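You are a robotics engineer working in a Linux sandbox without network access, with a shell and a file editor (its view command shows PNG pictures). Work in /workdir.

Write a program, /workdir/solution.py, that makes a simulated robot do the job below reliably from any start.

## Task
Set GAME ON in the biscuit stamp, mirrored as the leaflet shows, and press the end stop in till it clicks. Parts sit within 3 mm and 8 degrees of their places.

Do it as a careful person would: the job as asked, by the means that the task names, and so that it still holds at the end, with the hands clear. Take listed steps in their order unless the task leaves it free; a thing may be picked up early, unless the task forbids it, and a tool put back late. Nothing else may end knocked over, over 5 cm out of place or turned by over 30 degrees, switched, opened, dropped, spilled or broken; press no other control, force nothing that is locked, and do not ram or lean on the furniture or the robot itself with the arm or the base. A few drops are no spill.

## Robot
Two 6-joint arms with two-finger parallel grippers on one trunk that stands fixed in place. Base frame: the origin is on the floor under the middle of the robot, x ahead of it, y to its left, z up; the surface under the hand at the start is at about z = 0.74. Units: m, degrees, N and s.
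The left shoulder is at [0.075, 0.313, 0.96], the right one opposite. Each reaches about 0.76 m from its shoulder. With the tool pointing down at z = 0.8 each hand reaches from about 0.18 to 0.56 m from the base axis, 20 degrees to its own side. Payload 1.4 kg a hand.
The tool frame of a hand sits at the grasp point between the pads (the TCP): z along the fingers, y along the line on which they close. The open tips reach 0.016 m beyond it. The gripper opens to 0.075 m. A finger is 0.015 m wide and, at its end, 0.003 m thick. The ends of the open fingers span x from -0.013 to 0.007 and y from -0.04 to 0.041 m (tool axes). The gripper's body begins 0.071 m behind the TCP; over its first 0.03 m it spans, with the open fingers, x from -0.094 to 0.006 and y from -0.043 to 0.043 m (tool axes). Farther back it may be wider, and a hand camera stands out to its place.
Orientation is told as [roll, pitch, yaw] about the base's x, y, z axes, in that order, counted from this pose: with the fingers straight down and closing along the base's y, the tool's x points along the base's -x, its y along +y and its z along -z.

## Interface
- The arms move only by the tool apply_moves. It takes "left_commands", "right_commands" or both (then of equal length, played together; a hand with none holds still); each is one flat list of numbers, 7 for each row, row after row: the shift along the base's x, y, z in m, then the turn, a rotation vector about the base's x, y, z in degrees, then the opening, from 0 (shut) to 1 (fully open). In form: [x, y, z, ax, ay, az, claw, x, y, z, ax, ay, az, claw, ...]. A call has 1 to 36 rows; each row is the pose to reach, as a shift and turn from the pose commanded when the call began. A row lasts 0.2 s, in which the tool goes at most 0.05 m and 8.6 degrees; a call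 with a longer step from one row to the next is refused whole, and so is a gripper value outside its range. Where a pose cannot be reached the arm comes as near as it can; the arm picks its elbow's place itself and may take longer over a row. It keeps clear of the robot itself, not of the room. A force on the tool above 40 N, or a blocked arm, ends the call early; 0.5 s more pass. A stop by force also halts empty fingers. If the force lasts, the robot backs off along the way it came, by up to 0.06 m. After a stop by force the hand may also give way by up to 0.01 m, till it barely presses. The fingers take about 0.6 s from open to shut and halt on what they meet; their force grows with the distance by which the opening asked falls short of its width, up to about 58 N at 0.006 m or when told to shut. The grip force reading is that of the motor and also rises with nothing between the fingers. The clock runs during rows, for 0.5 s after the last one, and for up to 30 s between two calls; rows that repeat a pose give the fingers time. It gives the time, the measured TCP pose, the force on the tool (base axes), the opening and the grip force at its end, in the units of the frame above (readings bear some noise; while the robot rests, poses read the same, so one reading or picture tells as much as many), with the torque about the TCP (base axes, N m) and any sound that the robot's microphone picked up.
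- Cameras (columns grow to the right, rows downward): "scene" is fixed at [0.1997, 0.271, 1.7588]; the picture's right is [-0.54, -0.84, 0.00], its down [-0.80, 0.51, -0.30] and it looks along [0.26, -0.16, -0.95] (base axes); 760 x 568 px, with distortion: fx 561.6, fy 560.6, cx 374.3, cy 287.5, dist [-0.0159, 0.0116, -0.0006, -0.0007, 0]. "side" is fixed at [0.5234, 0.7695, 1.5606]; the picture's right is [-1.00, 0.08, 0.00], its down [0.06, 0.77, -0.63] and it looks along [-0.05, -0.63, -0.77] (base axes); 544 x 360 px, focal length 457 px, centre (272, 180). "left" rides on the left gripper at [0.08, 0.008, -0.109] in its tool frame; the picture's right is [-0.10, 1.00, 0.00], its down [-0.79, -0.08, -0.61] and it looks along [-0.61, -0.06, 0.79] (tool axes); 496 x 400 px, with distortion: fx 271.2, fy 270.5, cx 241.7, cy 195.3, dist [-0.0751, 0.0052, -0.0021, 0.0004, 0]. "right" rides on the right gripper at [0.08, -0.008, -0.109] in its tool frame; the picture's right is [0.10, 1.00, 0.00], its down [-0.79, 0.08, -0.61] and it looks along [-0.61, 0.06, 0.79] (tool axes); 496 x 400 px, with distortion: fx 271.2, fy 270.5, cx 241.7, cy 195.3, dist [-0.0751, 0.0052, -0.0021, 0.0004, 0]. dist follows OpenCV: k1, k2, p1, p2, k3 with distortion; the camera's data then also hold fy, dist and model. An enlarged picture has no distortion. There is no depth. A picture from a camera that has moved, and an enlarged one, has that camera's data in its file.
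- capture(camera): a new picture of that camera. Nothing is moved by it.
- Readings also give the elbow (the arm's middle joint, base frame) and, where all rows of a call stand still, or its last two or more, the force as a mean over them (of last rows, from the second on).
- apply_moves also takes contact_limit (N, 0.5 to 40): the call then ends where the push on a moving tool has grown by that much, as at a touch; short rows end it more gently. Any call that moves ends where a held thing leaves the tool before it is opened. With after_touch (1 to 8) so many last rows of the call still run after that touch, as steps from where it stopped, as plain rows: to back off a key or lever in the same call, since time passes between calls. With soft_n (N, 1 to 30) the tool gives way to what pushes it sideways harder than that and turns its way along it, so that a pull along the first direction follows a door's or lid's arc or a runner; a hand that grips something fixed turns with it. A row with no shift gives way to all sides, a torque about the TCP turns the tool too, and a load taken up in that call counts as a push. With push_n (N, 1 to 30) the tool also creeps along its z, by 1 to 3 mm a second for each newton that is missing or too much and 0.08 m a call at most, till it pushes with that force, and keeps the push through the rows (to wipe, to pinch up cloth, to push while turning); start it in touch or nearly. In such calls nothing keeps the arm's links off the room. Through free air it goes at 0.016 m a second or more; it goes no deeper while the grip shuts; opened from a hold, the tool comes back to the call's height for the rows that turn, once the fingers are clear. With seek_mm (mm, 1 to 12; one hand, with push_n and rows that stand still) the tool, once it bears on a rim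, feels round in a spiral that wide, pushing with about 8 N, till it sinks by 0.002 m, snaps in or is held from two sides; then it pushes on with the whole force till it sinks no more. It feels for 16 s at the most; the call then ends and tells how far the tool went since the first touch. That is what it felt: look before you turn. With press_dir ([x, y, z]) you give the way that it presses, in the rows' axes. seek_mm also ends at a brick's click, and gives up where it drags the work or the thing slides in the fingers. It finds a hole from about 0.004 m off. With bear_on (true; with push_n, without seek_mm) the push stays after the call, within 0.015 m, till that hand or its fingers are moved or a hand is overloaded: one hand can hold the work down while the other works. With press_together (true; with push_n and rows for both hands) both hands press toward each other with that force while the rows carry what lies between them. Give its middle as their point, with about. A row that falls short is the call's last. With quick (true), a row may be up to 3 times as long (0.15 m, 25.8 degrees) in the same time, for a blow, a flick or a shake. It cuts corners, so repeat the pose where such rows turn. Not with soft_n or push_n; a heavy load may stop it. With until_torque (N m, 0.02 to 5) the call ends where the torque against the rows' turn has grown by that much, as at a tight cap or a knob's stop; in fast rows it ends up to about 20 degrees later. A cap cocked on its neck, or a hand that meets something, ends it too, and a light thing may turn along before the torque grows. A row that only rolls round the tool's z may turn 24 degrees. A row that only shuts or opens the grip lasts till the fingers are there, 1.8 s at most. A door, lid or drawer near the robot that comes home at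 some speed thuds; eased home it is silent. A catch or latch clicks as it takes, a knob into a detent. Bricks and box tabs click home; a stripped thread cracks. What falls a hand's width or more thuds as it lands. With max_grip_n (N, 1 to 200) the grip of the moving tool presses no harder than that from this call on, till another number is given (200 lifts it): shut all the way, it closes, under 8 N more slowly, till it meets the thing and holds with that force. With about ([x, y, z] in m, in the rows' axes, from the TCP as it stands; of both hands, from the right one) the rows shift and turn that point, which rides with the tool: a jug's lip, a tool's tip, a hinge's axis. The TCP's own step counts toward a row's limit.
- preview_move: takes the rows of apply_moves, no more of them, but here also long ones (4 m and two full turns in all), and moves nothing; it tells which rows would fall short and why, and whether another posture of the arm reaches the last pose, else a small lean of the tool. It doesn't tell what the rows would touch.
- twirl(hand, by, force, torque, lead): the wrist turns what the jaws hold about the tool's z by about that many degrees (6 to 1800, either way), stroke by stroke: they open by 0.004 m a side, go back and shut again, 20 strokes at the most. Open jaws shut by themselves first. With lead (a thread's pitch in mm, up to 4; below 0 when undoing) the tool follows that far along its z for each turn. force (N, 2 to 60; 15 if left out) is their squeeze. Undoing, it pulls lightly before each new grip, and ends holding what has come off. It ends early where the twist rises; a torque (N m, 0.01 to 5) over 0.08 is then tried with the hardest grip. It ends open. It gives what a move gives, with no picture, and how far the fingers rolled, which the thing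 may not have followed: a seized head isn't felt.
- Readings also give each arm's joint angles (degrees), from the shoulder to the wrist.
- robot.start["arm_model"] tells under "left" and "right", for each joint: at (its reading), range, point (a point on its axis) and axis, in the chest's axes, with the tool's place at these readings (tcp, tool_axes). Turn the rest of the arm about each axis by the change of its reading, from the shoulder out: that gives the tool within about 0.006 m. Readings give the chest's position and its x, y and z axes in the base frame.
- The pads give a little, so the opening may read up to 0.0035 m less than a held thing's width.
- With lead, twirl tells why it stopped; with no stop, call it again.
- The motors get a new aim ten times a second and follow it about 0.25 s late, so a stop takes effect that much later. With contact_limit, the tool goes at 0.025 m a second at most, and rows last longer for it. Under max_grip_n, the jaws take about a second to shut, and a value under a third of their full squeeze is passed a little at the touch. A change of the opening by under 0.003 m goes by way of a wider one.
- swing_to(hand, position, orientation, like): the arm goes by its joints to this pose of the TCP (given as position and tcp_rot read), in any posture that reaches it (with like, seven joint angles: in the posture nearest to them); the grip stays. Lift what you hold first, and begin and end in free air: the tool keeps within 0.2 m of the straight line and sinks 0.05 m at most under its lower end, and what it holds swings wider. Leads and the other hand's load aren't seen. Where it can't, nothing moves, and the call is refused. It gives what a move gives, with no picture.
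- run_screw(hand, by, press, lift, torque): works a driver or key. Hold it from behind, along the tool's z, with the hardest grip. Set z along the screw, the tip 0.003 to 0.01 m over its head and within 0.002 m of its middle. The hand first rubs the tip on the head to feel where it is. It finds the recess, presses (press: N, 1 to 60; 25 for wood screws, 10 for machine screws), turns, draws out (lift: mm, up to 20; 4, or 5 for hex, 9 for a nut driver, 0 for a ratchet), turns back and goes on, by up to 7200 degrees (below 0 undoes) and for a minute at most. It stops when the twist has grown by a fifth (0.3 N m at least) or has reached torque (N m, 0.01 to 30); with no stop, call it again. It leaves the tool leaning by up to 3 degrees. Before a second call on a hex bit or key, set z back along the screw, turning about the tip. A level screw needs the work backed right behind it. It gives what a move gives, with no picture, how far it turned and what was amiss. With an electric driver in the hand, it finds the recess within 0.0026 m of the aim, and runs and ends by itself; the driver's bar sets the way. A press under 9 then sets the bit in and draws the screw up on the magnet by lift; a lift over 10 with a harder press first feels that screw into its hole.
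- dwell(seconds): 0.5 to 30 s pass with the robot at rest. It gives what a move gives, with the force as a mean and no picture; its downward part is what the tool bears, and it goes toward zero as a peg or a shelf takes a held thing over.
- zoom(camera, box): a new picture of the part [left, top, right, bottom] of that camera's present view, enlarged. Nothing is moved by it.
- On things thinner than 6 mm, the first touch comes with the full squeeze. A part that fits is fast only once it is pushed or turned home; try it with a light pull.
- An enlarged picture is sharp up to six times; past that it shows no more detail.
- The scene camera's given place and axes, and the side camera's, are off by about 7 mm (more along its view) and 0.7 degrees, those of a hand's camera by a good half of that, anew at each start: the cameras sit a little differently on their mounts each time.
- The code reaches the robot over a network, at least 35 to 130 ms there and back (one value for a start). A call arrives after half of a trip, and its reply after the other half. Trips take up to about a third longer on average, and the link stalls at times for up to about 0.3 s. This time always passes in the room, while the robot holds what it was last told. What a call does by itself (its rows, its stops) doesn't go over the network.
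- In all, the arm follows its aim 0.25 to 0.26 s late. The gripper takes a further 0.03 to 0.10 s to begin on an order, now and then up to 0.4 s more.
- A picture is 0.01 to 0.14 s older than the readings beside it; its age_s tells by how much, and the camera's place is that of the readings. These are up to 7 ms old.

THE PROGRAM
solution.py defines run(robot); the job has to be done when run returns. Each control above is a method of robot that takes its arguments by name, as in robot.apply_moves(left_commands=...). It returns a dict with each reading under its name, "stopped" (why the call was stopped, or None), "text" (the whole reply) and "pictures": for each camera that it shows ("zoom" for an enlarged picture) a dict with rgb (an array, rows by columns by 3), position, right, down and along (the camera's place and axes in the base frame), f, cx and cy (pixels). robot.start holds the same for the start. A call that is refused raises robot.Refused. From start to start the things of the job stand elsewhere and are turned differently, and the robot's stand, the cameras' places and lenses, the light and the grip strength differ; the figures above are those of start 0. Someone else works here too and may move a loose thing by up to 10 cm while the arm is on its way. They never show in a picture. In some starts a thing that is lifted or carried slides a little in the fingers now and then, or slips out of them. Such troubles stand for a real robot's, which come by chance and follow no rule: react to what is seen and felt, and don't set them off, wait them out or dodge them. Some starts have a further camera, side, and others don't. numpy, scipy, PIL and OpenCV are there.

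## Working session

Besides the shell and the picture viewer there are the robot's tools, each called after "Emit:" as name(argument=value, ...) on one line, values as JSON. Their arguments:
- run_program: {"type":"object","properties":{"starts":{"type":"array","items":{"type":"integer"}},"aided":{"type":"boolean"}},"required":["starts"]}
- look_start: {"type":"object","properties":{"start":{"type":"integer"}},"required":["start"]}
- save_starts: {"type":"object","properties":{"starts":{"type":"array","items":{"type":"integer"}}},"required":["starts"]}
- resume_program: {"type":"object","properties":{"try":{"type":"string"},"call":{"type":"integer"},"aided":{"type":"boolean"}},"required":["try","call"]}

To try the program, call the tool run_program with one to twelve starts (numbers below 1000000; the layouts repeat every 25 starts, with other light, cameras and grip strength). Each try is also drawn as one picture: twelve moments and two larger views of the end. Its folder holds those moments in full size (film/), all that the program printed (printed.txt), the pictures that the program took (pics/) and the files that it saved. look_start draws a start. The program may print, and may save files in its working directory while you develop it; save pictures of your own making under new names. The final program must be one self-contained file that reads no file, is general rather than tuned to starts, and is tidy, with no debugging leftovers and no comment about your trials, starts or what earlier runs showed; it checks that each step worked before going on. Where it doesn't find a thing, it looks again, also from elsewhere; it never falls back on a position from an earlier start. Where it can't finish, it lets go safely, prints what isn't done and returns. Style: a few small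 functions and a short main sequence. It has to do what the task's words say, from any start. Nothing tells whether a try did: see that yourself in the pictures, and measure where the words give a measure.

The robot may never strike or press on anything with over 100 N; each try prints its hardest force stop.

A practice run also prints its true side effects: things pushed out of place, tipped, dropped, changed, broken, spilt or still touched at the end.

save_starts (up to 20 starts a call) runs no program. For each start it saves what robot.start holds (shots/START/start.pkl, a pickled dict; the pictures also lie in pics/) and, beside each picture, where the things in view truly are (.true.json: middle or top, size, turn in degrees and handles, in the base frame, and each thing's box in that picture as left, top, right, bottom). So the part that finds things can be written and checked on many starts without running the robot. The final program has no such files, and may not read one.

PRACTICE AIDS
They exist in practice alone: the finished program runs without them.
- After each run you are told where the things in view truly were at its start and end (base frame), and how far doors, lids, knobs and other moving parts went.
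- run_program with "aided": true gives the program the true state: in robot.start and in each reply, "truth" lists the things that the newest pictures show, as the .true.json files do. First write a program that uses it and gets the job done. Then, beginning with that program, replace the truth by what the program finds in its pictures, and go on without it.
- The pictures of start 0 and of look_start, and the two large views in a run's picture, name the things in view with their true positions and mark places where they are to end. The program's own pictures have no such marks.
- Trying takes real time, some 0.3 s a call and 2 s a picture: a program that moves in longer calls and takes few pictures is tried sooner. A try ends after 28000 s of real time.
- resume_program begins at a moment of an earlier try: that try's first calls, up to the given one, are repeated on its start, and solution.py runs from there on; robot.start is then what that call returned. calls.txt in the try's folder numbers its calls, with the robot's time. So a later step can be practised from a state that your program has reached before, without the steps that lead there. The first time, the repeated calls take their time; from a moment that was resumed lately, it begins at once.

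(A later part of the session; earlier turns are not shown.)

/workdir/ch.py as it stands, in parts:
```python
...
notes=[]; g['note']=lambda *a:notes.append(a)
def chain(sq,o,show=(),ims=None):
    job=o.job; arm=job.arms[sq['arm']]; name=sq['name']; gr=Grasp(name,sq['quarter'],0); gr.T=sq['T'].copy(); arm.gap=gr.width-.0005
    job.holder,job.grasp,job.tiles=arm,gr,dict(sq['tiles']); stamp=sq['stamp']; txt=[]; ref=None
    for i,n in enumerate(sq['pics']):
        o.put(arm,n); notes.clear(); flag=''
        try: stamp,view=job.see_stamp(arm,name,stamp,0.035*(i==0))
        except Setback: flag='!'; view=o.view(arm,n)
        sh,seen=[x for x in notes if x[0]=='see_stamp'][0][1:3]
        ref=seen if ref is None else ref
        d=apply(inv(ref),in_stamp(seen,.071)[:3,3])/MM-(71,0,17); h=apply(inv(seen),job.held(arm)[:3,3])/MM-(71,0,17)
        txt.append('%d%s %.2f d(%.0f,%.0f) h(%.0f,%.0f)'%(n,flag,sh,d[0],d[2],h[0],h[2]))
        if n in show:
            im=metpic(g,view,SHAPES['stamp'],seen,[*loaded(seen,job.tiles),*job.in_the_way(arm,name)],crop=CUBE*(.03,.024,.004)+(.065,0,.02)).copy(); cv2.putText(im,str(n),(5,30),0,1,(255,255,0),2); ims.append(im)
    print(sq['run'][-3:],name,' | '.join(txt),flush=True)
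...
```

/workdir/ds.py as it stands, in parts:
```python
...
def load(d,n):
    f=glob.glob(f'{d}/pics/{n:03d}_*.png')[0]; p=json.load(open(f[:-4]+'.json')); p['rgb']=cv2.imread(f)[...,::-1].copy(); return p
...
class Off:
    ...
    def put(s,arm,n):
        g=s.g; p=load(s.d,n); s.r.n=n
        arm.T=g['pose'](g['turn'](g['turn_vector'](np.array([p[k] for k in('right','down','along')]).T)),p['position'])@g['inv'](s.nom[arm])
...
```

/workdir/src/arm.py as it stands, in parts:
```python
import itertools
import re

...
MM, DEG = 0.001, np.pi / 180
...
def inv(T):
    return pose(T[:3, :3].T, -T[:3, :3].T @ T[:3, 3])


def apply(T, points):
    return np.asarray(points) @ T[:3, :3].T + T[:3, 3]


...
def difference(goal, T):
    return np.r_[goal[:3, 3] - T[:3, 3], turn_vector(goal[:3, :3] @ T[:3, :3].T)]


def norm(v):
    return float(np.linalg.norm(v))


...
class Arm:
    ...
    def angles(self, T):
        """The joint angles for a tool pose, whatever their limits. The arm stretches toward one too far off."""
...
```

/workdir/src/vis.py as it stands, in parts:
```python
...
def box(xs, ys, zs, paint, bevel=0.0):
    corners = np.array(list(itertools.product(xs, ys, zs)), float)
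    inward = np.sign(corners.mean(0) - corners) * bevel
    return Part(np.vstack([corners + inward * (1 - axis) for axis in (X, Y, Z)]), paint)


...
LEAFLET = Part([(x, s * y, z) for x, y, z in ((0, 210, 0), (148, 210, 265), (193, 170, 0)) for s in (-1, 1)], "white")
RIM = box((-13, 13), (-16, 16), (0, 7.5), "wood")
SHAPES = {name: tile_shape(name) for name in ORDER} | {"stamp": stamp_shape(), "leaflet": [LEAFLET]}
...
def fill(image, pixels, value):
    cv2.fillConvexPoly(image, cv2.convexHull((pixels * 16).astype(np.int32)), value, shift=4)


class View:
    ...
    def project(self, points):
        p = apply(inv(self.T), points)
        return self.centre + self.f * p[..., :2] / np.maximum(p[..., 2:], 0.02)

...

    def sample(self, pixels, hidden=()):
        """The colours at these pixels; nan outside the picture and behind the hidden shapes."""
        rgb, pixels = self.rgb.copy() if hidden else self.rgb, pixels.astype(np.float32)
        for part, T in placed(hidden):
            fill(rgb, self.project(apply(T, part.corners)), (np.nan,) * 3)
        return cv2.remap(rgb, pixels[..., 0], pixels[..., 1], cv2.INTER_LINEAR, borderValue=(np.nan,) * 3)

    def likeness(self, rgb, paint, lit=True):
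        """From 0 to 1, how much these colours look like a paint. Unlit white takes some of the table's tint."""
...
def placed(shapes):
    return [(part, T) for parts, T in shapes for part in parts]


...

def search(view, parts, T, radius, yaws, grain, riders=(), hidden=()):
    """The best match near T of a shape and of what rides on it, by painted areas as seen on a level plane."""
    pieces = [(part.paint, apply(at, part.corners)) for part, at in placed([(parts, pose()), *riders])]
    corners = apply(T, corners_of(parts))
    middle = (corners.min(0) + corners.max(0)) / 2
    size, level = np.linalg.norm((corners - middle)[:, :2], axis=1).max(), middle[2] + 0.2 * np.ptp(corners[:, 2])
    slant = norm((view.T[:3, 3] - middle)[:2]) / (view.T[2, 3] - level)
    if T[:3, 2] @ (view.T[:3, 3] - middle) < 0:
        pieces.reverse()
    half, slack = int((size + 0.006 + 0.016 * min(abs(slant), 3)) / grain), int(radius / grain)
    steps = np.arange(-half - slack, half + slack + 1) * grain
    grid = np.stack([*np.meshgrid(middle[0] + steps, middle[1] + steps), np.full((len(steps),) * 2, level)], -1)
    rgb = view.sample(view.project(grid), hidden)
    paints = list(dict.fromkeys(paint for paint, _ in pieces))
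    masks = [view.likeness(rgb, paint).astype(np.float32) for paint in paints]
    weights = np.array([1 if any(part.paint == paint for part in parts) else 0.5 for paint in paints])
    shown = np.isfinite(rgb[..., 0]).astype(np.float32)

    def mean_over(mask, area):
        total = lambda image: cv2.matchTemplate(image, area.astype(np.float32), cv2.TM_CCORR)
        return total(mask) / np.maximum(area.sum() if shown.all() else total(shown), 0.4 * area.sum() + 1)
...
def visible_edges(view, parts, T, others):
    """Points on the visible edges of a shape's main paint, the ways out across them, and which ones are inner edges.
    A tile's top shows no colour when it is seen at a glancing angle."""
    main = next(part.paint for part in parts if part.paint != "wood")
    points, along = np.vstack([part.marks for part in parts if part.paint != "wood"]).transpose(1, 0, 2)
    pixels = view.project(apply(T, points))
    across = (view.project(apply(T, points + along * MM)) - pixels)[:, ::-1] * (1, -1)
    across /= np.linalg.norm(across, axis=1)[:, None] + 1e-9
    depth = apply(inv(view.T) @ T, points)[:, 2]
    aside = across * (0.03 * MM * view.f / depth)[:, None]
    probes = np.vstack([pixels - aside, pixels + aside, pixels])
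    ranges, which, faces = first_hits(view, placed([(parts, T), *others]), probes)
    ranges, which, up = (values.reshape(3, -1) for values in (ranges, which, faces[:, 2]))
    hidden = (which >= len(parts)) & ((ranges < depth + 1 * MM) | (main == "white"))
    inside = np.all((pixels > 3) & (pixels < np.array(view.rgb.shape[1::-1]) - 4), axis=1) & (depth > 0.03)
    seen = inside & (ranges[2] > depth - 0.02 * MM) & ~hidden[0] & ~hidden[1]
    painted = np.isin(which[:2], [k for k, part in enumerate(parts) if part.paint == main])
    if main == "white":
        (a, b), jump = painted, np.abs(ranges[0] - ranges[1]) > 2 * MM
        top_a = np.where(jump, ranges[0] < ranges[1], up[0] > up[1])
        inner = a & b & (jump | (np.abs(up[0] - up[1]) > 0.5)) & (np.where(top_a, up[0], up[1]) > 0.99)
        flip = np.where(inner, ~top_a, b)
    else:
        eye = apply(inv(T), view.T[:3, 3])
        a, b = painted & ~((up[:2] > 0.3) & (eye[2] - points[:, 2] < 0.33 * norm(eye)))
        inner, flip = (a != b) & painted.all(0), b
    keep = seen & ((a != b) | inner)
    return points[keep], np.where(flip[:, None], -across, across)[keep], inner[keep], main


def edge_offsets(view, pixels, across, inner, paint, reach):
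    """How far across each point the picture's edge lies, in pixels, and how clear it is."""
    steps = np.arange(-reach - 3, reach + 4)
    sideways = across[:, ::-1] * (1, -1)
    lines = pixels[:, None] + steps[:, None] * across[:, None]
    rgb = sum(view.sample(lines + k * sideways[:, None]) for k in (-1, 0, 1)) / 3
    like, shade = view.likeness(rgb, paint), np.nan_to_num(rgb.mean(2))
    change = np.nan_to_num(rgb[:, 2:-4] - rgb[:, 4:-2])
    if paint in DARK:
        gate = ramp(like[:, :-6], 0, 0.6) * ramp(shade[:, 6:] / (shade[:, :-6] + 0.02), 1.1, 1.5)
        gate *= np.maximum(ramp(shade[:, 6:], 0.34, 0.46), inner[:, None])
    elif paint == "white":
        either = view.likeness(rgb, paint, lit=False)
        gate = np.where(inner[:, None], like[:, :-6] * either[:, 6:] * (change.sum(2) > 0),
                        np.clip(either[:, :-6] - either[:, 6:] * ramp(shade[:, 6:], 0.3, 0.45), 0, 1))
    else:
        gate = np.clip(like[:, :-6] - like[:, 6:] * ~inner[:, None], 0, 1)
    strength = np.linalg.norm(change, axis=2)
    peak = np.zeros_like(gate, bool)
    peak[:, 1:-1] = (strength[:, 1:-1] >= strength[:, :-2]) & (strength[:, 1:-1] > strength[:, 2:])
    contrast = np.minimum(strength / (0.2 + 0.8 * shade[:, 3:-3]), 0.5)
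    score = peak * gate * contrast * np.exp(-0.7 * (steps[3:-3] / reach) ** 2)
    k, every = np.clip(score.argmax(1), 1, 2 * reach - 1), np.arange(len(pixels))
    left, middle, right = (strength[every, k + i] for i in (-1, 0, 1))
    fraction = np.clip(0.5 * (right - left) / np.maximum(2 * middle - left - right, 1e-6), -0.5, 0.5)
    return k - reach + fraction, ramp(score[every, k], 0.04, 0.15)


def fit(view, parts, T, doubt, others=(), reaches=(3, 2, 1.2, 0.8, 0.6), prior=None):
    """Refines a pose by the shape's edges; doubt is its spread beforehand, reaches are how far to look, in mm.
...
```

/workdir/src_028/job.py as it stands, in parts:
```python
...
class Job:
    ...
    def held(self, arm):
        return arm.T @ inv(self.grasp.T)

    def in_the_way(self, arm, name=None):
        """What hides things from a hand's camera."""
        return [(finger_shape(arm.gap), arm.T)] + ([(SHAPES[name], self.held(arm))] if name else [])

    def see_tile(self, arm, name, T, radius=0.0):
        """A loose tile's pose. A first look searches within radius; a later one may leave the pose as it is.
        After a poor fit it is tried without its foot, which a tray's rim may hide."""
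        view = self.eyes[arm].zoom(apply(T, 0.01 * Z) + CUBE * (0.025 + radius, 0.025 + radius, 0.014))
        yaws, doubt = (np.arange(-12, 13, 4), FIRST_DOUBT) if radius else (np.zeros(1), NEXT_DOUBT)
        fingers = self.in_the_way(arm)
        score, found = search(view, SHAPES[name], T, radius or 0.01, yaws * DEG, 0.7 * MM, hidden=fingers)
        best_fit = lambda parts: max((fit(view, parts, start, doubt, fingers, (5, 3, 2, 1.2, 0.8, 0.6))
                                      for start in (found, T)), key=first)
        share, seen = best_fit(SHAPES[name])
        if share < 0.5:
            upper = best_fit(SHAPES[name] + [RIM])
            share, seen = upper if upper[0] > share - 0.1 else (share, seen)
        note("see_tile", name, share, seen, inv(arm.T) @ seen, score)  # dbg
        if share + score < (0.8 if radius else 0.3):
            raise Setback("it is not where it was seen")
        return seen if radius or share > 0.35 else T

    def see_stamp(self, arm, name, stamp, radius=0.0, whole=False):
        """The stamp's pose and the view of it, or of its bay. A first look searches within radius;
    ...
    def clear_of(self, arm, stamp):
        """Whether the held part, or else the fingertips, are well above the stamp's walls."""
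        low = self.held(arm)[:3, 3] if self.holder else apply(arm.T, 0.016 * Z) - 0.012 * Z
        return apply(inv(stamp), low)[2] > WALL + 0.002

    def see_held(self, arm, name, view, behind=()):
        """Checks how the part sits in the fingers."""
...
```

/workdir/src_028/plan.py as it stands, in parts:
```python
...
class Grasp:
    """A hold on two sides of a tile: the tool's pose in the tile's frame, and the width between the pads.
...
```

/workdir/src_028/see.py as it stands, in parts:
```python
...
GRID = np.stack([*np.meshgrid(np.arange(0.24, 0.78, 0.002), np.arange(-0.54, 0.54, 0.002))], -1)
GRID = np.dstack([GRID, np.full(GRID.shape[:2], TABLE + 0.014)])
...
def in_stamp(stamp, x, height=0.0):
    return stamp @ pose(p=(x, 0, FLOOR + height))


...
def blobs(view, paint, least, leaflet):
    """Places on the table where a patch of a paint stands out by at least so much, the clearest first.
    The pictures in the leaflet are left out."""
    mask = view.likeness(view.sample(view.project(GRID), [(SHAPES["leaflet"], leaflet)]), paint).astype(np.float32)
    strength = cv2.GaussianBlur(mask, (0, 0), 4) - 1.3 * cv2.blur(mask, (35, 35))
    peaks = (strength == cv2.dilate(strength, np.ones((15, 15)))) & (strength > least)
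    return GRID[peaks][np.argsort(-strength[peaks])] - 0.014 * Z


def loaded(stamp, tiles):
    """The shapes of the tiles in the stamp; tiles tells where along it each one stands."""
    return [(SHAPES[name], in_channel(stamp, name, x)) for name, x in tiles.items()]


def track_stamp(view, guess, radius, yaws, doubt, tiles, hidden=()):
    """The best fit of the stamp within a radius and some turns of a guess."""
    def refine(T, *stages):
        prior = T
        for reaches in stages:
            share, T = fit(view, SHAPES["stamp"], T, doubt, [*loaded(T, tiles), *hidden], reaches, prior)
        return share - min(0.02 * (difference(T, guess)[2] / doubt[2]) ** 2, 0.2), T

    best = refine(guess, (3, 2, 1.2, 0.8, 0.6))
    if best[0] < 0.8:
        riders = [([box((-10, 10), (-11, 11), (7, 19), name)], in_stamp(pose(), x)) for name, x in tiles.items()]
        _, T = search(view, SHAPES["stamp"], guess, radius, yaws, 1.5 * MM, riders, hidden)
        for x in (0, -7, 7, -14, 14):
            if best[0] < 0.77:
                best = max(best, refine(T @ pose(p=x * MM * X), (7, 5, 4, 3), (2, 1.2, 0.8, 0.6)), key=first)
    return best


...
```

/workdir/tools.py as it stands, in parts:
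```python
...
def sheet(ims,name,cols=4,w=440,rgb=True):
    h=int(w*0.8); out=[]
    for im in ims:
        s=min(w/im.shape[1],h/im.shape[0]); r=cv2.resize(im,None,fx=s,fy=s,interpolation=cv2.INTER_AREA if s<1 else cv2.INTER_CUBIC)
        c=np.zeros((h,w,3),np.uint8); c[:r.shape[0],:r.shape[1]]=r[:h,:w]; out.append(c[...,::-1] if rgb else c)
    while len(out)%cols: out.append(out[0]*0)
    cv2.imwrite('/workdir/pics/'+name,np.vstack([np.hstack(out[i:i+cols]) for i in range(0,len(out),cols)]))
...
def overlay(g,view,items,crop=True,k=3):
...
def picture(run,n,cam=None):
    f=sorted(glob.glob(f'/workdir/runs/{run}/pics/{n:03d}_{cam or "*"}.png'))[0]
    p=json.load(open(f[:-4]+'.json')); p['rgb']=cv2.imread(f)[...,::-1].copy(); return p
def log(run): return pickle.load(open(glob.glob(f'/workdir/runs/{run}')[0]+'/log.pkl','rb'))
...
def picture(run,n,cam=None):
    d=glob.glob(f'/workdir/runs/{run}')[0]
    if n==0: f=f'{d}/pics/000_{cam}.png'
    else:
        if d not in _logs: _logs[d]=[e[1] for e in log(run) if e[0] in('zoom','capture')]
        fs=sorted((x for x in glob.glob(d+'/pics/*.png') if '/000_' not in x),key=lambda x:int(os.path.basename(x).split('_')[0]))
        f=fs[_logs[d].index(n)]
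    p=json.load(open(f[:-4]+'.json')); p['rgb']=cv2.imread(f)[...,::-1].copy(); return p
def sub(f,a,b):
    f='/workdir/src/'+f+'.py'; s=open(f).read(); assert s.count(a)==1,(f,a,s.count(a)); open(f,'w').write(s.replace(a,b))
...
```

View /workdir/pics/a.png

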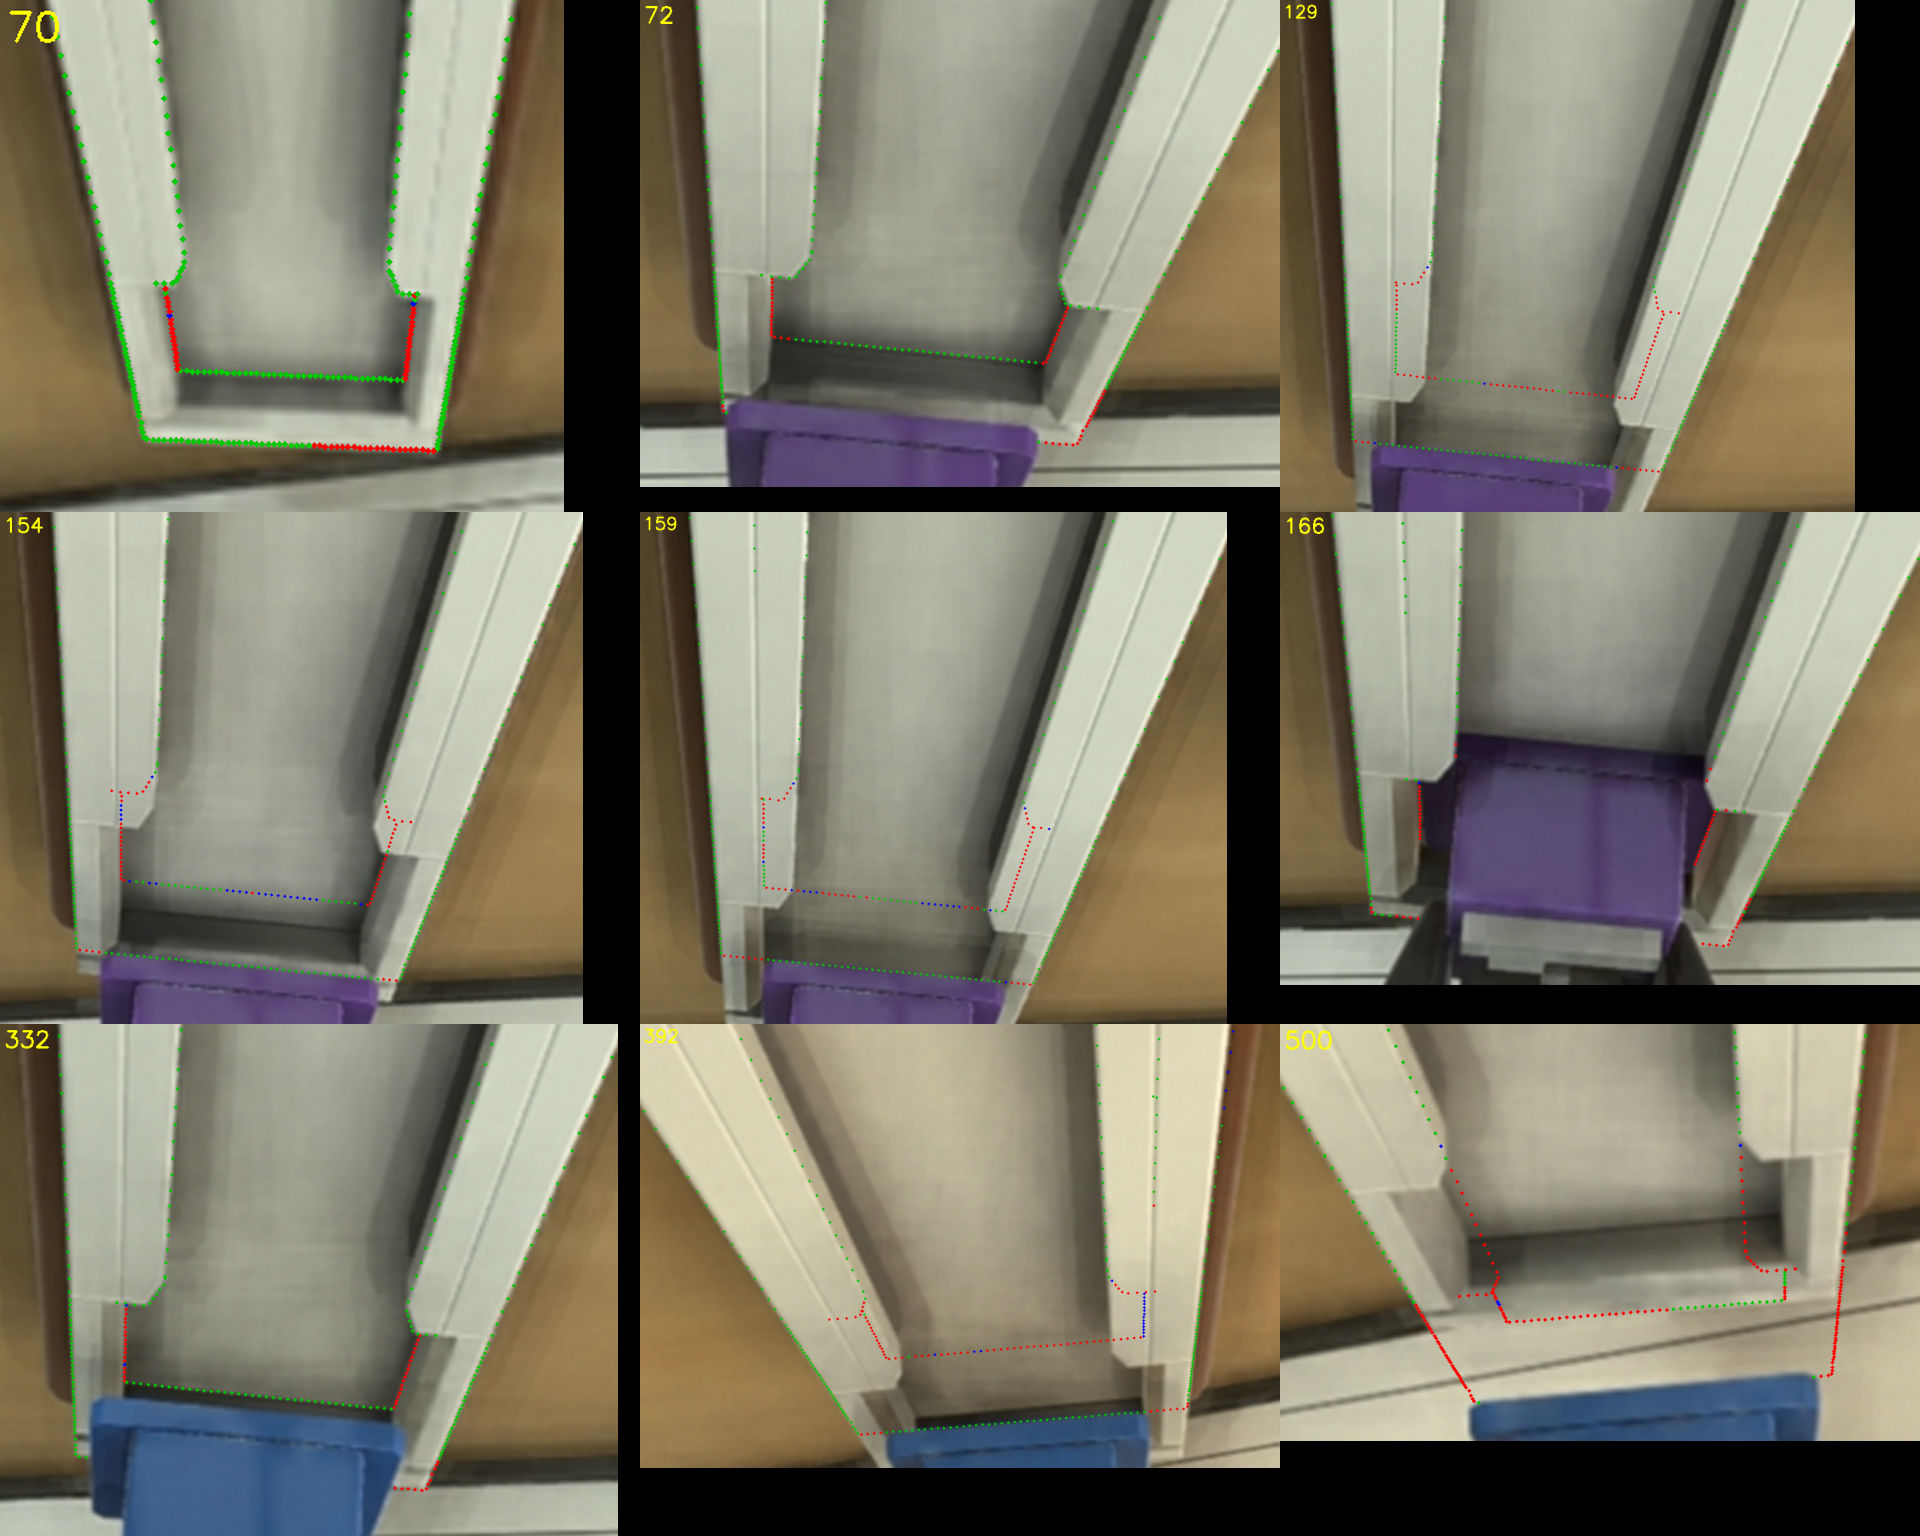

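```bash
cd /workdir && cat > ch2.py <<'E'
from ch import *
S=pickle.load(open('ds_034_start220.pkl','rb')); o=Off(g,S[0]['run'],S[0]['mounts']); job=o.job; ims=[]
for sq in S[7:]:
    arm=job.arms[sq['arm']]; name=sq['name']
    if sq['pics'][0]!=721:
        gr=Grasp(name,sq['quarter'],0); gr.T=sq['T'].copy(); arm.gap=gr.width-.0005; job.holder,job.grasp=arm,gr
        notes.clear(); job.see_held(arm,name,o.view(arm,sq['pics'][0]-2)); print('first',notes[-1][2],notes[-1][4])
    job.tiles=dict(sq['tiles']); stamp=sq['stamp']
    for i,n in enumerate(sq['pics']):
        o.put(arm,n); notes.clear(); t=''
        try:
            stamp,view=job.see_stamp(arm,name,stamp,0.035*(i==0))
            if i and job.clear_of(arm,stamp):
                job.see_held(arm,name,view,[(SHAPES['stamp'],stamp),*loaded(stamp,job.tiles)]); t='held %.2f %s'%(notes[-1][2],notes[-1][4] if norm(notes[-1][4])>.01 else '')
        except Setback as e: t=str(e)
        print(n,'tcp',(arm.T[:3,3]/MM).round(1),'bay',(in_stamp(stamp,.071)[:3,3]/MM).round(1),'h',(apply(inv(stamp),job.held(arm)[:3,3])/MM-(71,0,17)).round(1),'q',(arm.angles(arm.T)/DEG).round(1),t)
        if n in (661,670,675,693,732,737):
            oth=[(SHAPES['stamp'],stamp),*loaded(stamp,job.tiles)]
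            im=overlay(g,view if n!=737 else o.view(arm,n),[(SHAPES[name],job.held(arm),job.in_the_way(arm)+oth),(SHAPES['stamp'],stamp,oth[1:]+job.in_the_way(arm,name)),(*oth[-1],oth[:-1])],crop=False,k=4)[700:1500,450:1350].copy(); cv2.putText(im,str(n),(5,30),0,1,(255,255,0),2); ims.append(im)
sheet(ims,'a.png',3,640)
E
python3 ch2.py
```

```text
first 0.6872198820033888 [-0.28 -0.    0.55 -0.03  0.04 -0.05]
659 tcp [544.  -72.  832.8] bay [552.  -79.6 752.5] h [-4.6  4.4 53. ] q [ 26.3  58.1 -38.5 -37.6 -11.5 -32.8] 
661 tcp [553.4 -77.8 807.7] bay [555.3 -77.6 753.5] h [ 1.9 -2.7 26.6] q [ 25.5  68.2 -52.9 -29.7 -11.9 -31.9] held 0.65 
665 tcp [556.7 -76.9 804.2] bay [555.6 -76.6 754. ] h [ 4.9 -2.4 22.7] q [ 25.5  71.4 -58.4 -26.9 -12.1 -31.9] held 0.80 
670 tcp [562.4 -73.7 795. ] bay [556.6 -76.1 754. ] h [ 9.8  1.8 13.9] q [ 25.4  72.6 -58.7 -29.1 -11.7 -31.6] held 0.61 
675 tcp [559.3 -75.3 791. ] bay [559.8 -74.5 754.5] h [ 3.4 -2.5  8.8] q [ 25.4  75.8 -64.2 -24.9 -11.6 -31.6] 
680 tcp [566.3 -68.7 796.2] bay [554.9 -78.2 754.8] h [13.9 10.6 14.8] q [ 25.3  75.3 -64.2 -26.6 -10.5 -31.7] held 0.62 
685 tcp [557.6 -76.9 794.7] bay [553.7 -78.5 754.7] h [ 7.2  0.4 12.7] q [ 25.3  75.2 -64.  -24.  -12.1 -33.6] held 0.69 
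689 tcp [558.1 -74.3 790.4] bay [554.2 -77.8 754.9] h [6.8 2.7 8.1] q [ 25.3  75.8 -64.2 -24.3 -11.2 -33.1] 
693 tcp [551.7 -75.1 790.5] bay [556.9 -76.2 755.7] h [-2.6 -1.2  6.8] q [ 25.3  75.8 -64.2 -22.7 -10.4 -33.1] 
697 tcp [557.6 -73.6 794. ] bay [553.2 -76.9 755.7] h [ 7.2  2.7 11. ] q [ 25.3  75.4 -64.2 -24.1 -11.  -33.7] held 0.65 
701 tcp [550.9 -75.4 793.9] bay [553.7 -75.9 755.4] h [-1.2 -1.7 10.5] q [ 25.3  75.4 -64.2 -22.2 -10.5 -33.3] held 0.74 [ 0.83 -0.09 -0.13 -0.01  4.02 -0.09]
705 tcp [552.8 -72.4 797.6] bay [552.5 -75.1 755.8] h [ 3.8 -0.4 13.5] q [ 26.6  75.1 -64.2 -22.6 -14.4 -34.2] held 0.76 [-0.66  0.1   0.98 -0.01  1.31 -0.07]
710 tcp [548.  -76.3 789.3] bay [550.6 -75.7 753.3] h [ 1.3 -4.6  7.4] q [ 26.7  76.  -64.2 -22.  -15.3 -34.7] 
721 tcp [ 491.1 -108.7  831.8] bay [ 503.3 -103.7  750.9] h [ -5.2 -10.8  52.2] q [ 26.1  41.4  -7.9 -50.9 -15.3 -38.4] 
723 tcp [ 501.  -104.6  809. ] bay [ 504.5 -102.9  751.7] h [ 2.  -5.4 28.9] q [ 26.1  48.2 -14.9 -47.9 -15.6 -38.1] held 0.61 
727 tcp [ 507.7 -100.3  811.6] bay [ 504.9 -103.   752.1] h [ 7.5  0.9 31.8] q [ 26.2  48.3 -15.5 -49.1 -15.5 -38.1] held 0.56 
732 tcp [ 507.7 -101.   796.8] bay [ 504.9 -103.   752.1] h [ 8.   0.6 16.9] q [ 26.2  50.3 -15.7 -50.  -15.8 -38. ] the stamp is not where it was seen
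737 tcp [510.4 -99.9 797.2] bay [ 504.9 -103.   752.1] h [10.6  2.5 17.5] q [ 26.3  50.4 -15.8 -50.6 -16.  -38.2] the stamp is not where it was seen
first 0.8800741787997772 [-0.23  0.02  0.5  -0.01  0.25 -0.03]
764 tcp [ 497.3 -103.9  829. ] bay [ 504.3 -104.4  752.9] h [-4.9 -2.2 48.1] q [ 23.2  52.5 -28.  -33.1  -6.5 -37.5] 
766 tcp [ 507.3 -104.5  807. ] bay [ 505.6 -102.8  754.1] h [ 3.3 -2.3 25. ] q [ 22.5  60.2 -37.4 -28.7  -5.8 -36.7] held 0.65 
768 tcp [ 510.4 -103.1  791.9] bay [ 506.7 -102.1  754. ] h [ 3.9 -0.8 11.4] q [ 22.5  62.3 -37.9 -30.3  -5.8 -36.7] held 0.81 [ 1.48  0.06 -1.55 -0.01  3.08  0.04]
772 tcp [ 507.1 -102.5  792.5] bay [ 506.5 -101.9  754.1] h [ 0.3 -1.2 11.8] q [ 22.5  62.4 -38.2 -29.3  -5.2 -37.5] held 0.65 
774 tcp [ 518.  -103.8  791.9] bay [ 506.9 -102.9  754.2] h [11.9  1.1 11.6] q [ 22.5  62.4 -38.2 -31.6  -6.8 -36.6] held 0.81 
778 tcp [ 508.2 -102.5  792.2] bay [ 505.8 -102.1  754.2] h [ 2.2 -0.5 11.4] q [ 22.5  62.3 -37.9 -29.8  -5.2 -36.9] held 0.75 
781 tcp [ 506.3 -101.   786.9] bay [ 505.6 -100.7  754.2] h [ 1.2 -1.8  6. ] q [ 23.6  63.  -38.2 -29.7  -7.8 -37.8] 
785 tcp [505.5 -99.3 786.3] bay [ 505.6 -100.2  754.5] h [ 0.1 -0.7  5.1] q [ 23.7  63.1 -38.3 -29.6  -7.6 -37.8] 
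790 tcp [505.8 -98.4 781.6] bay [506.5 -99.9 754.4] h [-0.5 -0.   0.6] q [ 23.8  63.7 -38.3 -30.3  -7.3 -36.7] 
```

View /workdir/pics/a.png

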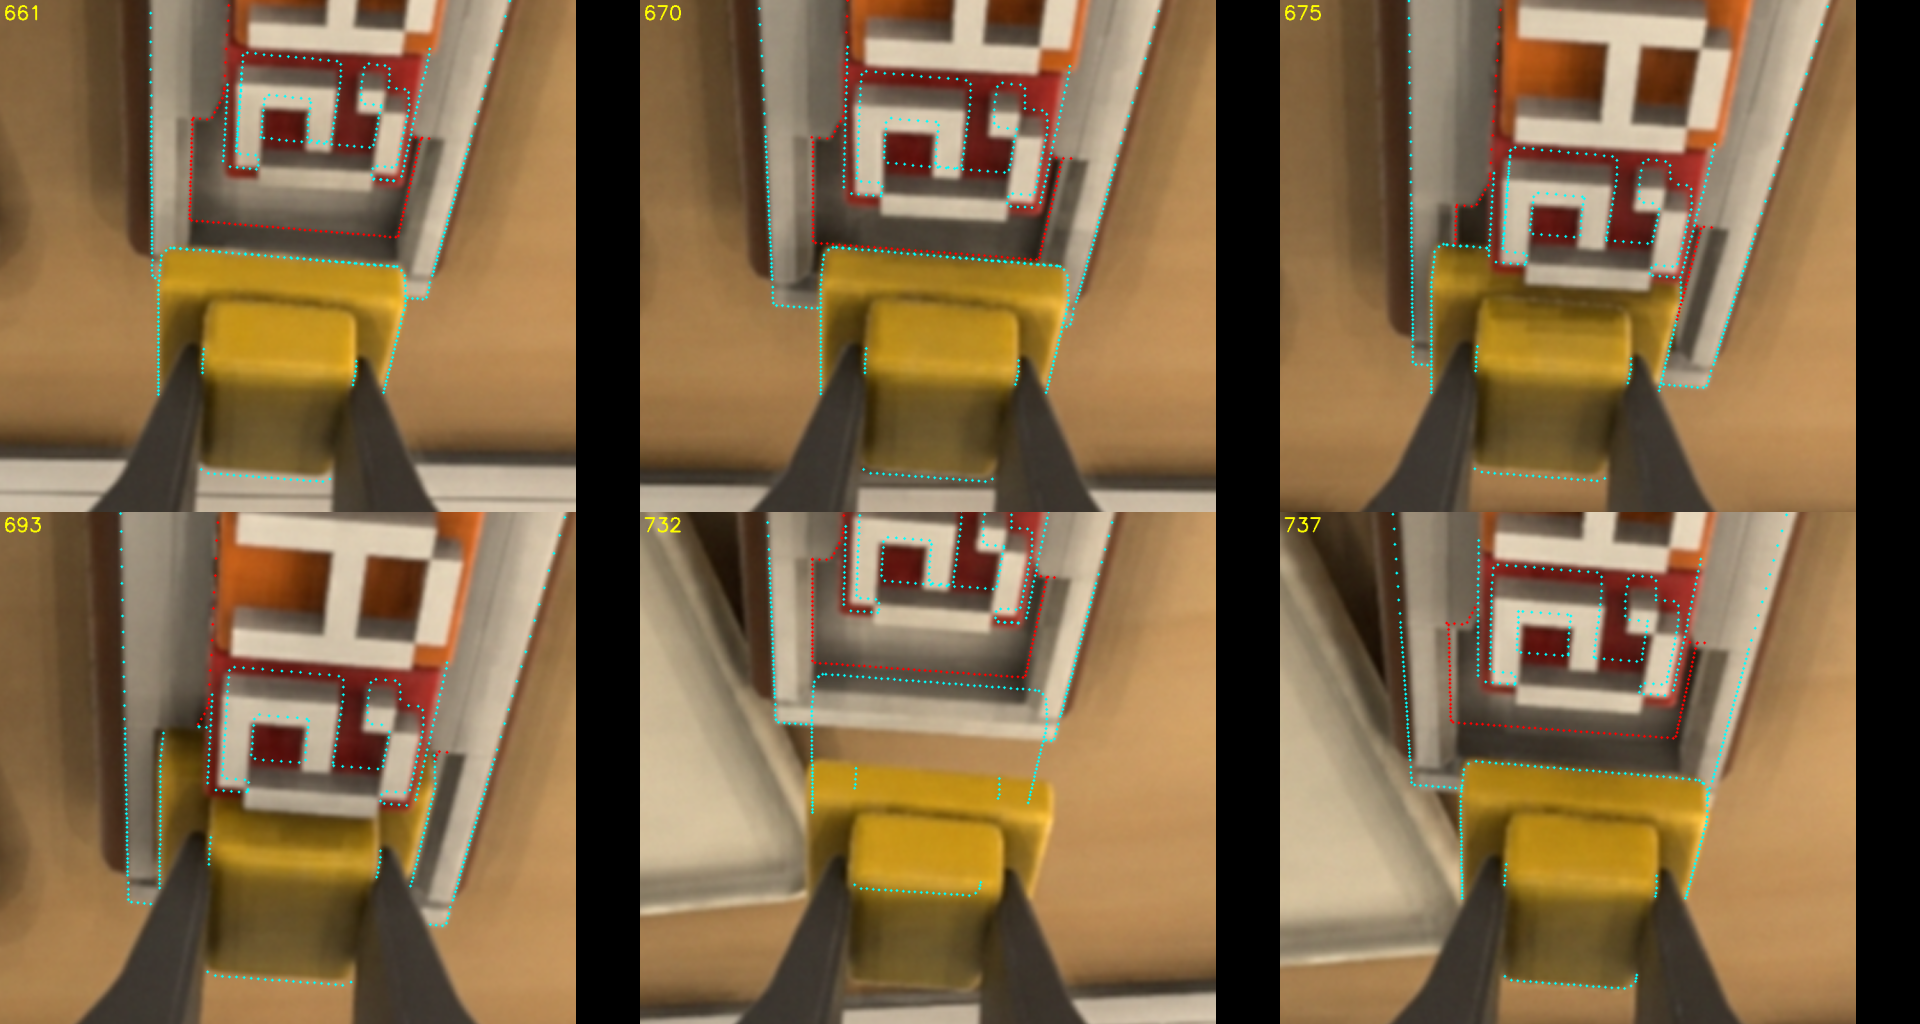

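```bash
cd /workdir && cp -r src src_034 && python3 - <<'E'
from tools import *
sub('arm','import itertools\n','import copy\nimport itertools\n')
sub('vis','''    def sample(self, pixels, hidden=()):
        """The colours at these pixels; nan outside the picture and behind the hidden shapes."""
        rgb, pixels = self.rgb.copy() if hidden else self.rgb, pixels.astype(np.float32)
        for part, T in placed(hidden):
            fill(rgb, self.project(apply(T, part.corners)), (np.nan,) * 3)
        return cv2.remap(rgb, pixels[..., 0], pixels[..., 1], cv2.INTER_LINEAR, borderValue=(np.nan,) * 3)
''','''    def sample(self, pixels):
        """The colours at these pixels; nan outside the picture."""
        pixels = pixels.astype(np.float32)
        return cv2.remap(self.rgb, pixels[..., 0], pixels[..., 1], cv2.INTER_LINEAR, borderValue=(np.nan,) * 3)

    def without(self, shapes):
        """This view with nan where these shapes are."""
        view = copy.deepcopy(self)
        for part, T in placed(shapes):
            fill(view.rgb, self.project(apply(T, part.corners)), (np.nan,) * 3)
        return view
''')
sub('vis','grain, riders=(), hidden=()):','grain, riders=()):')
sub('vis','view.sample(view.project(grid), hidden)','view.sample(view.project(grid))')
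sub('vis','''    inside = np.all((pixels > 3) & (pixels < np.array(view.rgb.shape[1::-1]) - 4), axis=1) & (depth > 0.03)
    seen = inside &''','''    shown = np.isfinite(view.sample(np.stack([pixels - 4 * across, pixels + 4 * across]))).all((0, 2))
    seen = shown & (depth > 0.03) &''')
sub('vis','''    strength = np.linalg.norm(change, axis=2)
''','''    gate *= np.isfinite(rgb[:, 6:, 0])
    strength = np.linalg.norm(change, axis=2)
''')
sub('see','''    mask = view.likeness(view.sample(view.project(GRID), [(SHAPES["leaflet"], leaflet)]), paint).astype(np.float32)
''','''    rgb = view.without([(SHAPES["leaflet"], leaflet)]).sample(view.project(GRID))
    mask = view.likeness(rgb, paint).astype(np.float32)
''')
sub('see','''    """The best fit of the stamp within a radius and some turns of a guess."""
''','''    """The best fit of the stamp within a radius and some turns of a guess; one far from it counts for less.
    Its outline may be lost against something white beyond the bay."""
''')
sub('see','''        return share - min(0.02 * (difference(T, guess)[2] / doubt[2]) ** 2, 0.2), T

''','''        others = [*loaded(T, tiles), *hidden, ([BEYOND], T)]
        share = max(share, fit(view, SHAPES["stamp"], T, doubt, others, (0.6,), prior)[0] - 0.05)
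        return share - min(0.02 * norm(difference(T, guess)[:3] / doubt[:3]) ** 2, 0.2), T

    view = view.without(hidden)
''')
sub('see','1.5 * MM, riders, hidden)','1.5 * MM, riders)')
sub('vis','''RIM = box(''','''BEYOND = box((100, 400), (-200, 200), (-1, 0), "white")
RIM = box(''')
sub('job','search(view, SHAPES[name], T, radius or 0.01, yaws * DEG, 0.7 * MM, hidden=fingers)','search(view.without(fingers), SHAPES[name], T, radius or 0.01, yaws * DEG, 0.7 * MM)')
E
sed -i "s/txt.append('%d%s %.2f d(%.0f,%.0f) h(%.0f,%.0f)'%(n,flag,sh,d\[0\],d\[2\],h\[0\],h\[2\]))/txt.append('%d%s %.2f %+.0f z%.0f'%(n,flag,sh,d[0],h[2]))/" ch.py
time (python3 ch.py 217,221 > o1.txt 2>&1 & python3 ch.py 220,213,219 > o2.txt 2>&1; wait); cat o1.txt o2.txt | sed 's/ 0\./ ./g'
```

```text
217 N 70 .86 +0 z55 | 72 .84 -0 z19 | 78 .92 +1 z9
217 N 87 .79 +0 z56 | 89 .81 +2 z18 | 95 .91 +1 z9
217 N 127 .91 +0 z55 | 129 .86 +1 z14 | 133 .89 +1 z8 | 137 .95 +1 z7 | 142 .88 +2 z9
217 N 151 .89 -0 z58 | 154 .80 +1 z21 | 159 .86 +1 z12 | 162 .90 +1 z7 | 166 .91 +2 z0
217 O 260 .81 +0 z54 | 262 .86 +0 z22 | 265 .89 +1 z11 | 269 .85 -1 z10
217 O 276 .85 -0 z54 | 278 .85 +1 z21 | 283 .90 +2 z12 | 288 .91 +2 z8 | 292 .93 +2 z10 | 296 .93 +2 z14 | 300 .98 +2 z10
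217 O 330 .92 -0 z54 | 332 .88 +1 z18 | 336 .88 +1 z11
217 O 344 .91 +0 z54 | 346 .88 +1 z19 | 351 .88 +2 z12
217 O 384 .85 -0 z47 | 387 .80 -1 z16 | 392 .81 -1 z12 | 395 .85 -2 z11 | 398 .88 -2 z11 | 402 .84 -2 z11 | 406 .81 -2 z10 | 410 .95 -1 z12 | 412 .90 -1 z9
217 O 420 .84 -0 z53 | 422 .82 -2 z19
217 O 450 .92 -0 z53 | 452 .84 +1 z22 | 456 .88 +1 z10
217 O 465 .91 +0 z56 | 467 .84 +1 z15
217 O 498 .84 -0 z53 | 500 .81 -2 z24
217 O 508 .82 -0 z56 | 510 .84 -2 z17 | 515 .84 -3 z10 | 519 .75 +2 z1 | 523 .77 -7 z1
221 N 32 .89 +0 z54 | 35 .94 -1 z22 | 37 .96 -1 z12 | 40 .93 -1 z5 | 44 .96 -1 z5 | 46 .94 -1 z1
221 O 116 .88 -0 z50 | 118 .94 -0 z19 | 121 .92 -0 z12 | 124 .97 -0 z7 | 129 .96 -0 z7 | 133 .96 -0 z7 | 138 .95 -0 z7 | 142 .96 -0 z7 | 146 .96 -0 z7 | 151 .96 -0 z7 | 155 .96 -0 z7 | 160 .97 -0 z7 | 164 .97 -0 z7
221 O 174 .89 -0 z55 | 176 .96 -1 z22 | 179 .92 -1 z13 | 183 .92 -1 z12 | 186 .91 -1 z12 | 189 .93 -0 z5 | 193 .93 -1 z4
221 blank 278 .70 -0 z50 | 280 .92 +0 z22 | 282 .93 -0 z10 | 286 .92 -0 z9 | 291 .94 -1 z2
221 E 352 .86 -0 z43 | 354 .72 +1 z24
221 E 387 .63 +0 z55 | 389 .92 -0 z21 | 394 .96 -1 z13 | 397 .94 -1 z7 | 400 .94 -1 z3
221 M 473 .88 -0 z45 | 475 .91 -0 z25 | 481 .93 -3 z11 | 484 .94 -3 z9 | 489 .96 -3 z2
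221 A 568 .89 +0 z50 | 570 .92 -1 z20 | 575 .92 -0 z13 | 578 .94 -1 z6 | 582 .96 -1 z2
221 G 636 .89 -0 z43 | 638 .93 -0 z24 | 643 .91 -1 z7 | 648 .92 -1 z2
221 stop 696 .74 -0 z53 | 698 .93 +2 z29 | 702 .90 +2 z9 | 706 .96 +2 z13 | 710 .95 +2 z13 | 713 .92 +2 z9 | 718 .97 +2 z2
220 N 45 .85 +0 z48 | 48 .87 +3 z21 | 50 .90 +3 z12 | 53 .99 +3 z8 | 58 .92 +3 z9 | 63 .99 +3 z2
220 O 132 .85 +0 z50 | 134 .83 +2 z23 | 139 .98 +2 z11 | 144 .91 +2 z11 | 147 .83 +2 z10 | 149 .99 +3 z9 | 155 1.00 +3 z1
220 blank 246 .84 +0 z56 | 248 .89 +2 z21 | 254 .97 +2 z12 | 257 .92 +2 z8 | 261 .95 +3 z1
220 E 347 .83 -0 z53 | 349 .81 +2 z20 | 351 .90 +3 z12 | 354 .90 +3 z7 | 358 .91 +3 z1
220 M 417 .84 -0 z50 | 419 .78 +2 z22 | 423 .97 +2 z12 | 427 .97 +2 z12 | 430 .98 +2 z8 | 434 .93 +2 z2
220 A 495 .72 -0 z25 | 499 .96 +0 z9 | 503 .90 +1 z-0
220 G 574 .71 +0 z24 | 576 .95 +0 z12 | 579 .98 +0 z7 | 584 .98 +1 z1
220 stop 659 .80 -0 z53 | 661 .72 +3 z27 | 665 .76 +3 z23 | 670 .78 +4 z14 | 675 .89 +7 z9 | 680 .76 +3 z15 | 685 .77 +1 z13 | 689 .75 +2 z8 | 693 .88 +4 z7 | 697 .65 +1 z11 | 701 .85 +1 z11 | 705 .83 -0 z15 | 710 .81 -2 z9
220 stop 721 .84 -0 z54 | 723 .61 +1 z30 | 727 .87 +1 z33 | 732! .39 +2 z18 | 737! .38 +2 z18
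220 stop 764 .57 -0 z49 | 766 .77 +1 z25 | 768 .61 +1 z11 | 772 .61 +1 z11 | 774 .66 +2 z11 | 778 .83 +1 z11 | 781 .84 +5 z5 | 785 .91 +5 z4 | 790 .93 +5 z-0
213 N 30 .94 -0 z50 | 32 .91 +2 z16 | 38 .90 +1 z11 | 41 .99 +2 z5 | 46 .97 +2 z1
213 O 118 .95 +0 z50 | 120 .88 +0 z21 | 123 .89 -0 z13 | 125 .97 -0 z12 | 127 .99 -0 z7 | 132 .95 -0 z2
213 blank 203 .96 -0 z55 | 205 .96 +0 z19 | 210 .89 +0 z9 | 213 1.00 +1 z5 | 218 .94 +1 z2
213 E 278 .89 +0 z53 | 280 .92 +1 z21 | 282 .98 +1 z12 | 285 .94 +0 z8 | 290 .94 +1 z1
213 M 373 .93 +0 z51 | 375 .95 +2 z21 | 381 .96 +1 z11 | 383 .97 +1 z8 | 387 1.00 +2 z1
213 A 444 .92 -0 z48 | 446 .84 +1 z22 | 449 .97 +1 z12 | 451 .98 +1 z7 | 454 .90 +2 z1
213 G 534 .91 -0 z53 | 536 .84 +1 z20 | 539 .82 +1 z12 | 542 .83 +1 z7 | 546 .83 +0 z5 | 551 .88 +5 z5 | 553 .97 +4 z5 | 557 .94 +6 z5 | 559 .89 +6 z5 | 562 .95 +6 z1
213 stop 634 .95 +0 z50 | 636 .75 +1 z28 | 639 .75 +2 z13 | 642 .88 +1 z12 | 645 .89 +1 z9 | 648 1.00 +1 z3
219 N 31 .80 -0 z49 | 33 .87 -0 z23 | 36 .95 -0 z14 | 38 .87 +0 z11 | 41 .94 +0 z1
219 O 113 .84 +0 z20 | 119 .95 +0 z8 | 122 .92 -1 z2
219 blank 221 .74 +0 z58 | 223 .86 +0 z23 | 229 .94 -1 z9 | 234 .94 -0 z3
219 E 332 .79 +0 z52 | 334 .95 +0 z20 | 336 .95 +1 z12 | 339 .94 +0 z5 | 341 .97 +1 z1
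219 M 397 .77 +0 z56 | 399 .95 -3 z21 | 404 .97 -3 z11
219 M 432 .86 -0 z53 | 434 .90 +2 z14 | 440 .94 +1 z11 | 443 .87 +2 z11 | 446 .86 +2 z4 | 449 .89 +3 z1
219 A 534 .71 -0 z53 | 536 .86 +1 z22 | 541 .93 +0 z9 | 544 .97 +1 z3
219 G 599 .66 -0 z46 | 601 .76 -3 z23 | 604 .93 -3 z12 | 606 .77 -3 z8 | 611 .94 -3 z3
219 stop 662 .84 -0 z51 | 664 .77 +3 z28 | 668 .77 +4 z12 | 672 .88 +2 z13 | 674 .81 +2 z7 | 679 1.00 +3 z2
real	2m18.421s
user	4m25.655s
sys	0m0.485s
```

```bash
cd /workdir && cat > r2.py <<'E'
from tools import *
import sys
rows=[]
for d in sorted(sum((glob.glob(f'runs/{p}') for p in sys.argv[1:]),[])):
    if not os.path.exists(d+'/log.pkl'): continue
    L=pickle.load(open(d+'/log.pkl','rb')); cur=None; q=None
    for e in L:
        if e[0]=='note':
            a=e[1]
            if a[0]=='aim': q=a[3]; cur and cur['el'] and cur.update(m=cur['m']+1)
            if a[0]=='plan': cur=dict(d=d[5:],name=a[1],el=[],m=0); rows.append(cur)
            if a[0]=='survey': cur=None
            if a[0]=='miss': cur['el'].append(np.degrees(q[2]))
rows=[r for r in rows if r['el']]
for lo,hi in((-90,-55),(-55,-45),(-45,-35),(-35,-25),(-25,-10),(-10,10),(10,90)):
    s=[r for r in rows if lo<=min(r['el'])<hi]
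    if s: print(lo,hi,len(s),'looks %.1f max %d moves %.1f'%(np.mean([len(r['el']) for r in s]),max(len(r['el']) for r in s),np.mean([r['m'] for r in s])))
E
python3 r2.py '02[3-7]_*'
```

```text
-45 -35 19 looks 4.7 max 9 moves 13.9
-35 -25 80 looks 4.8 max 12 moves 15.1
-25 -10 100 looks 4.3 max 9 moves 13.2
-10 10 59 looks 4.3 max 9 moves 13.0
10 90 44 looks 4.4 max 12 moves 12.8
```

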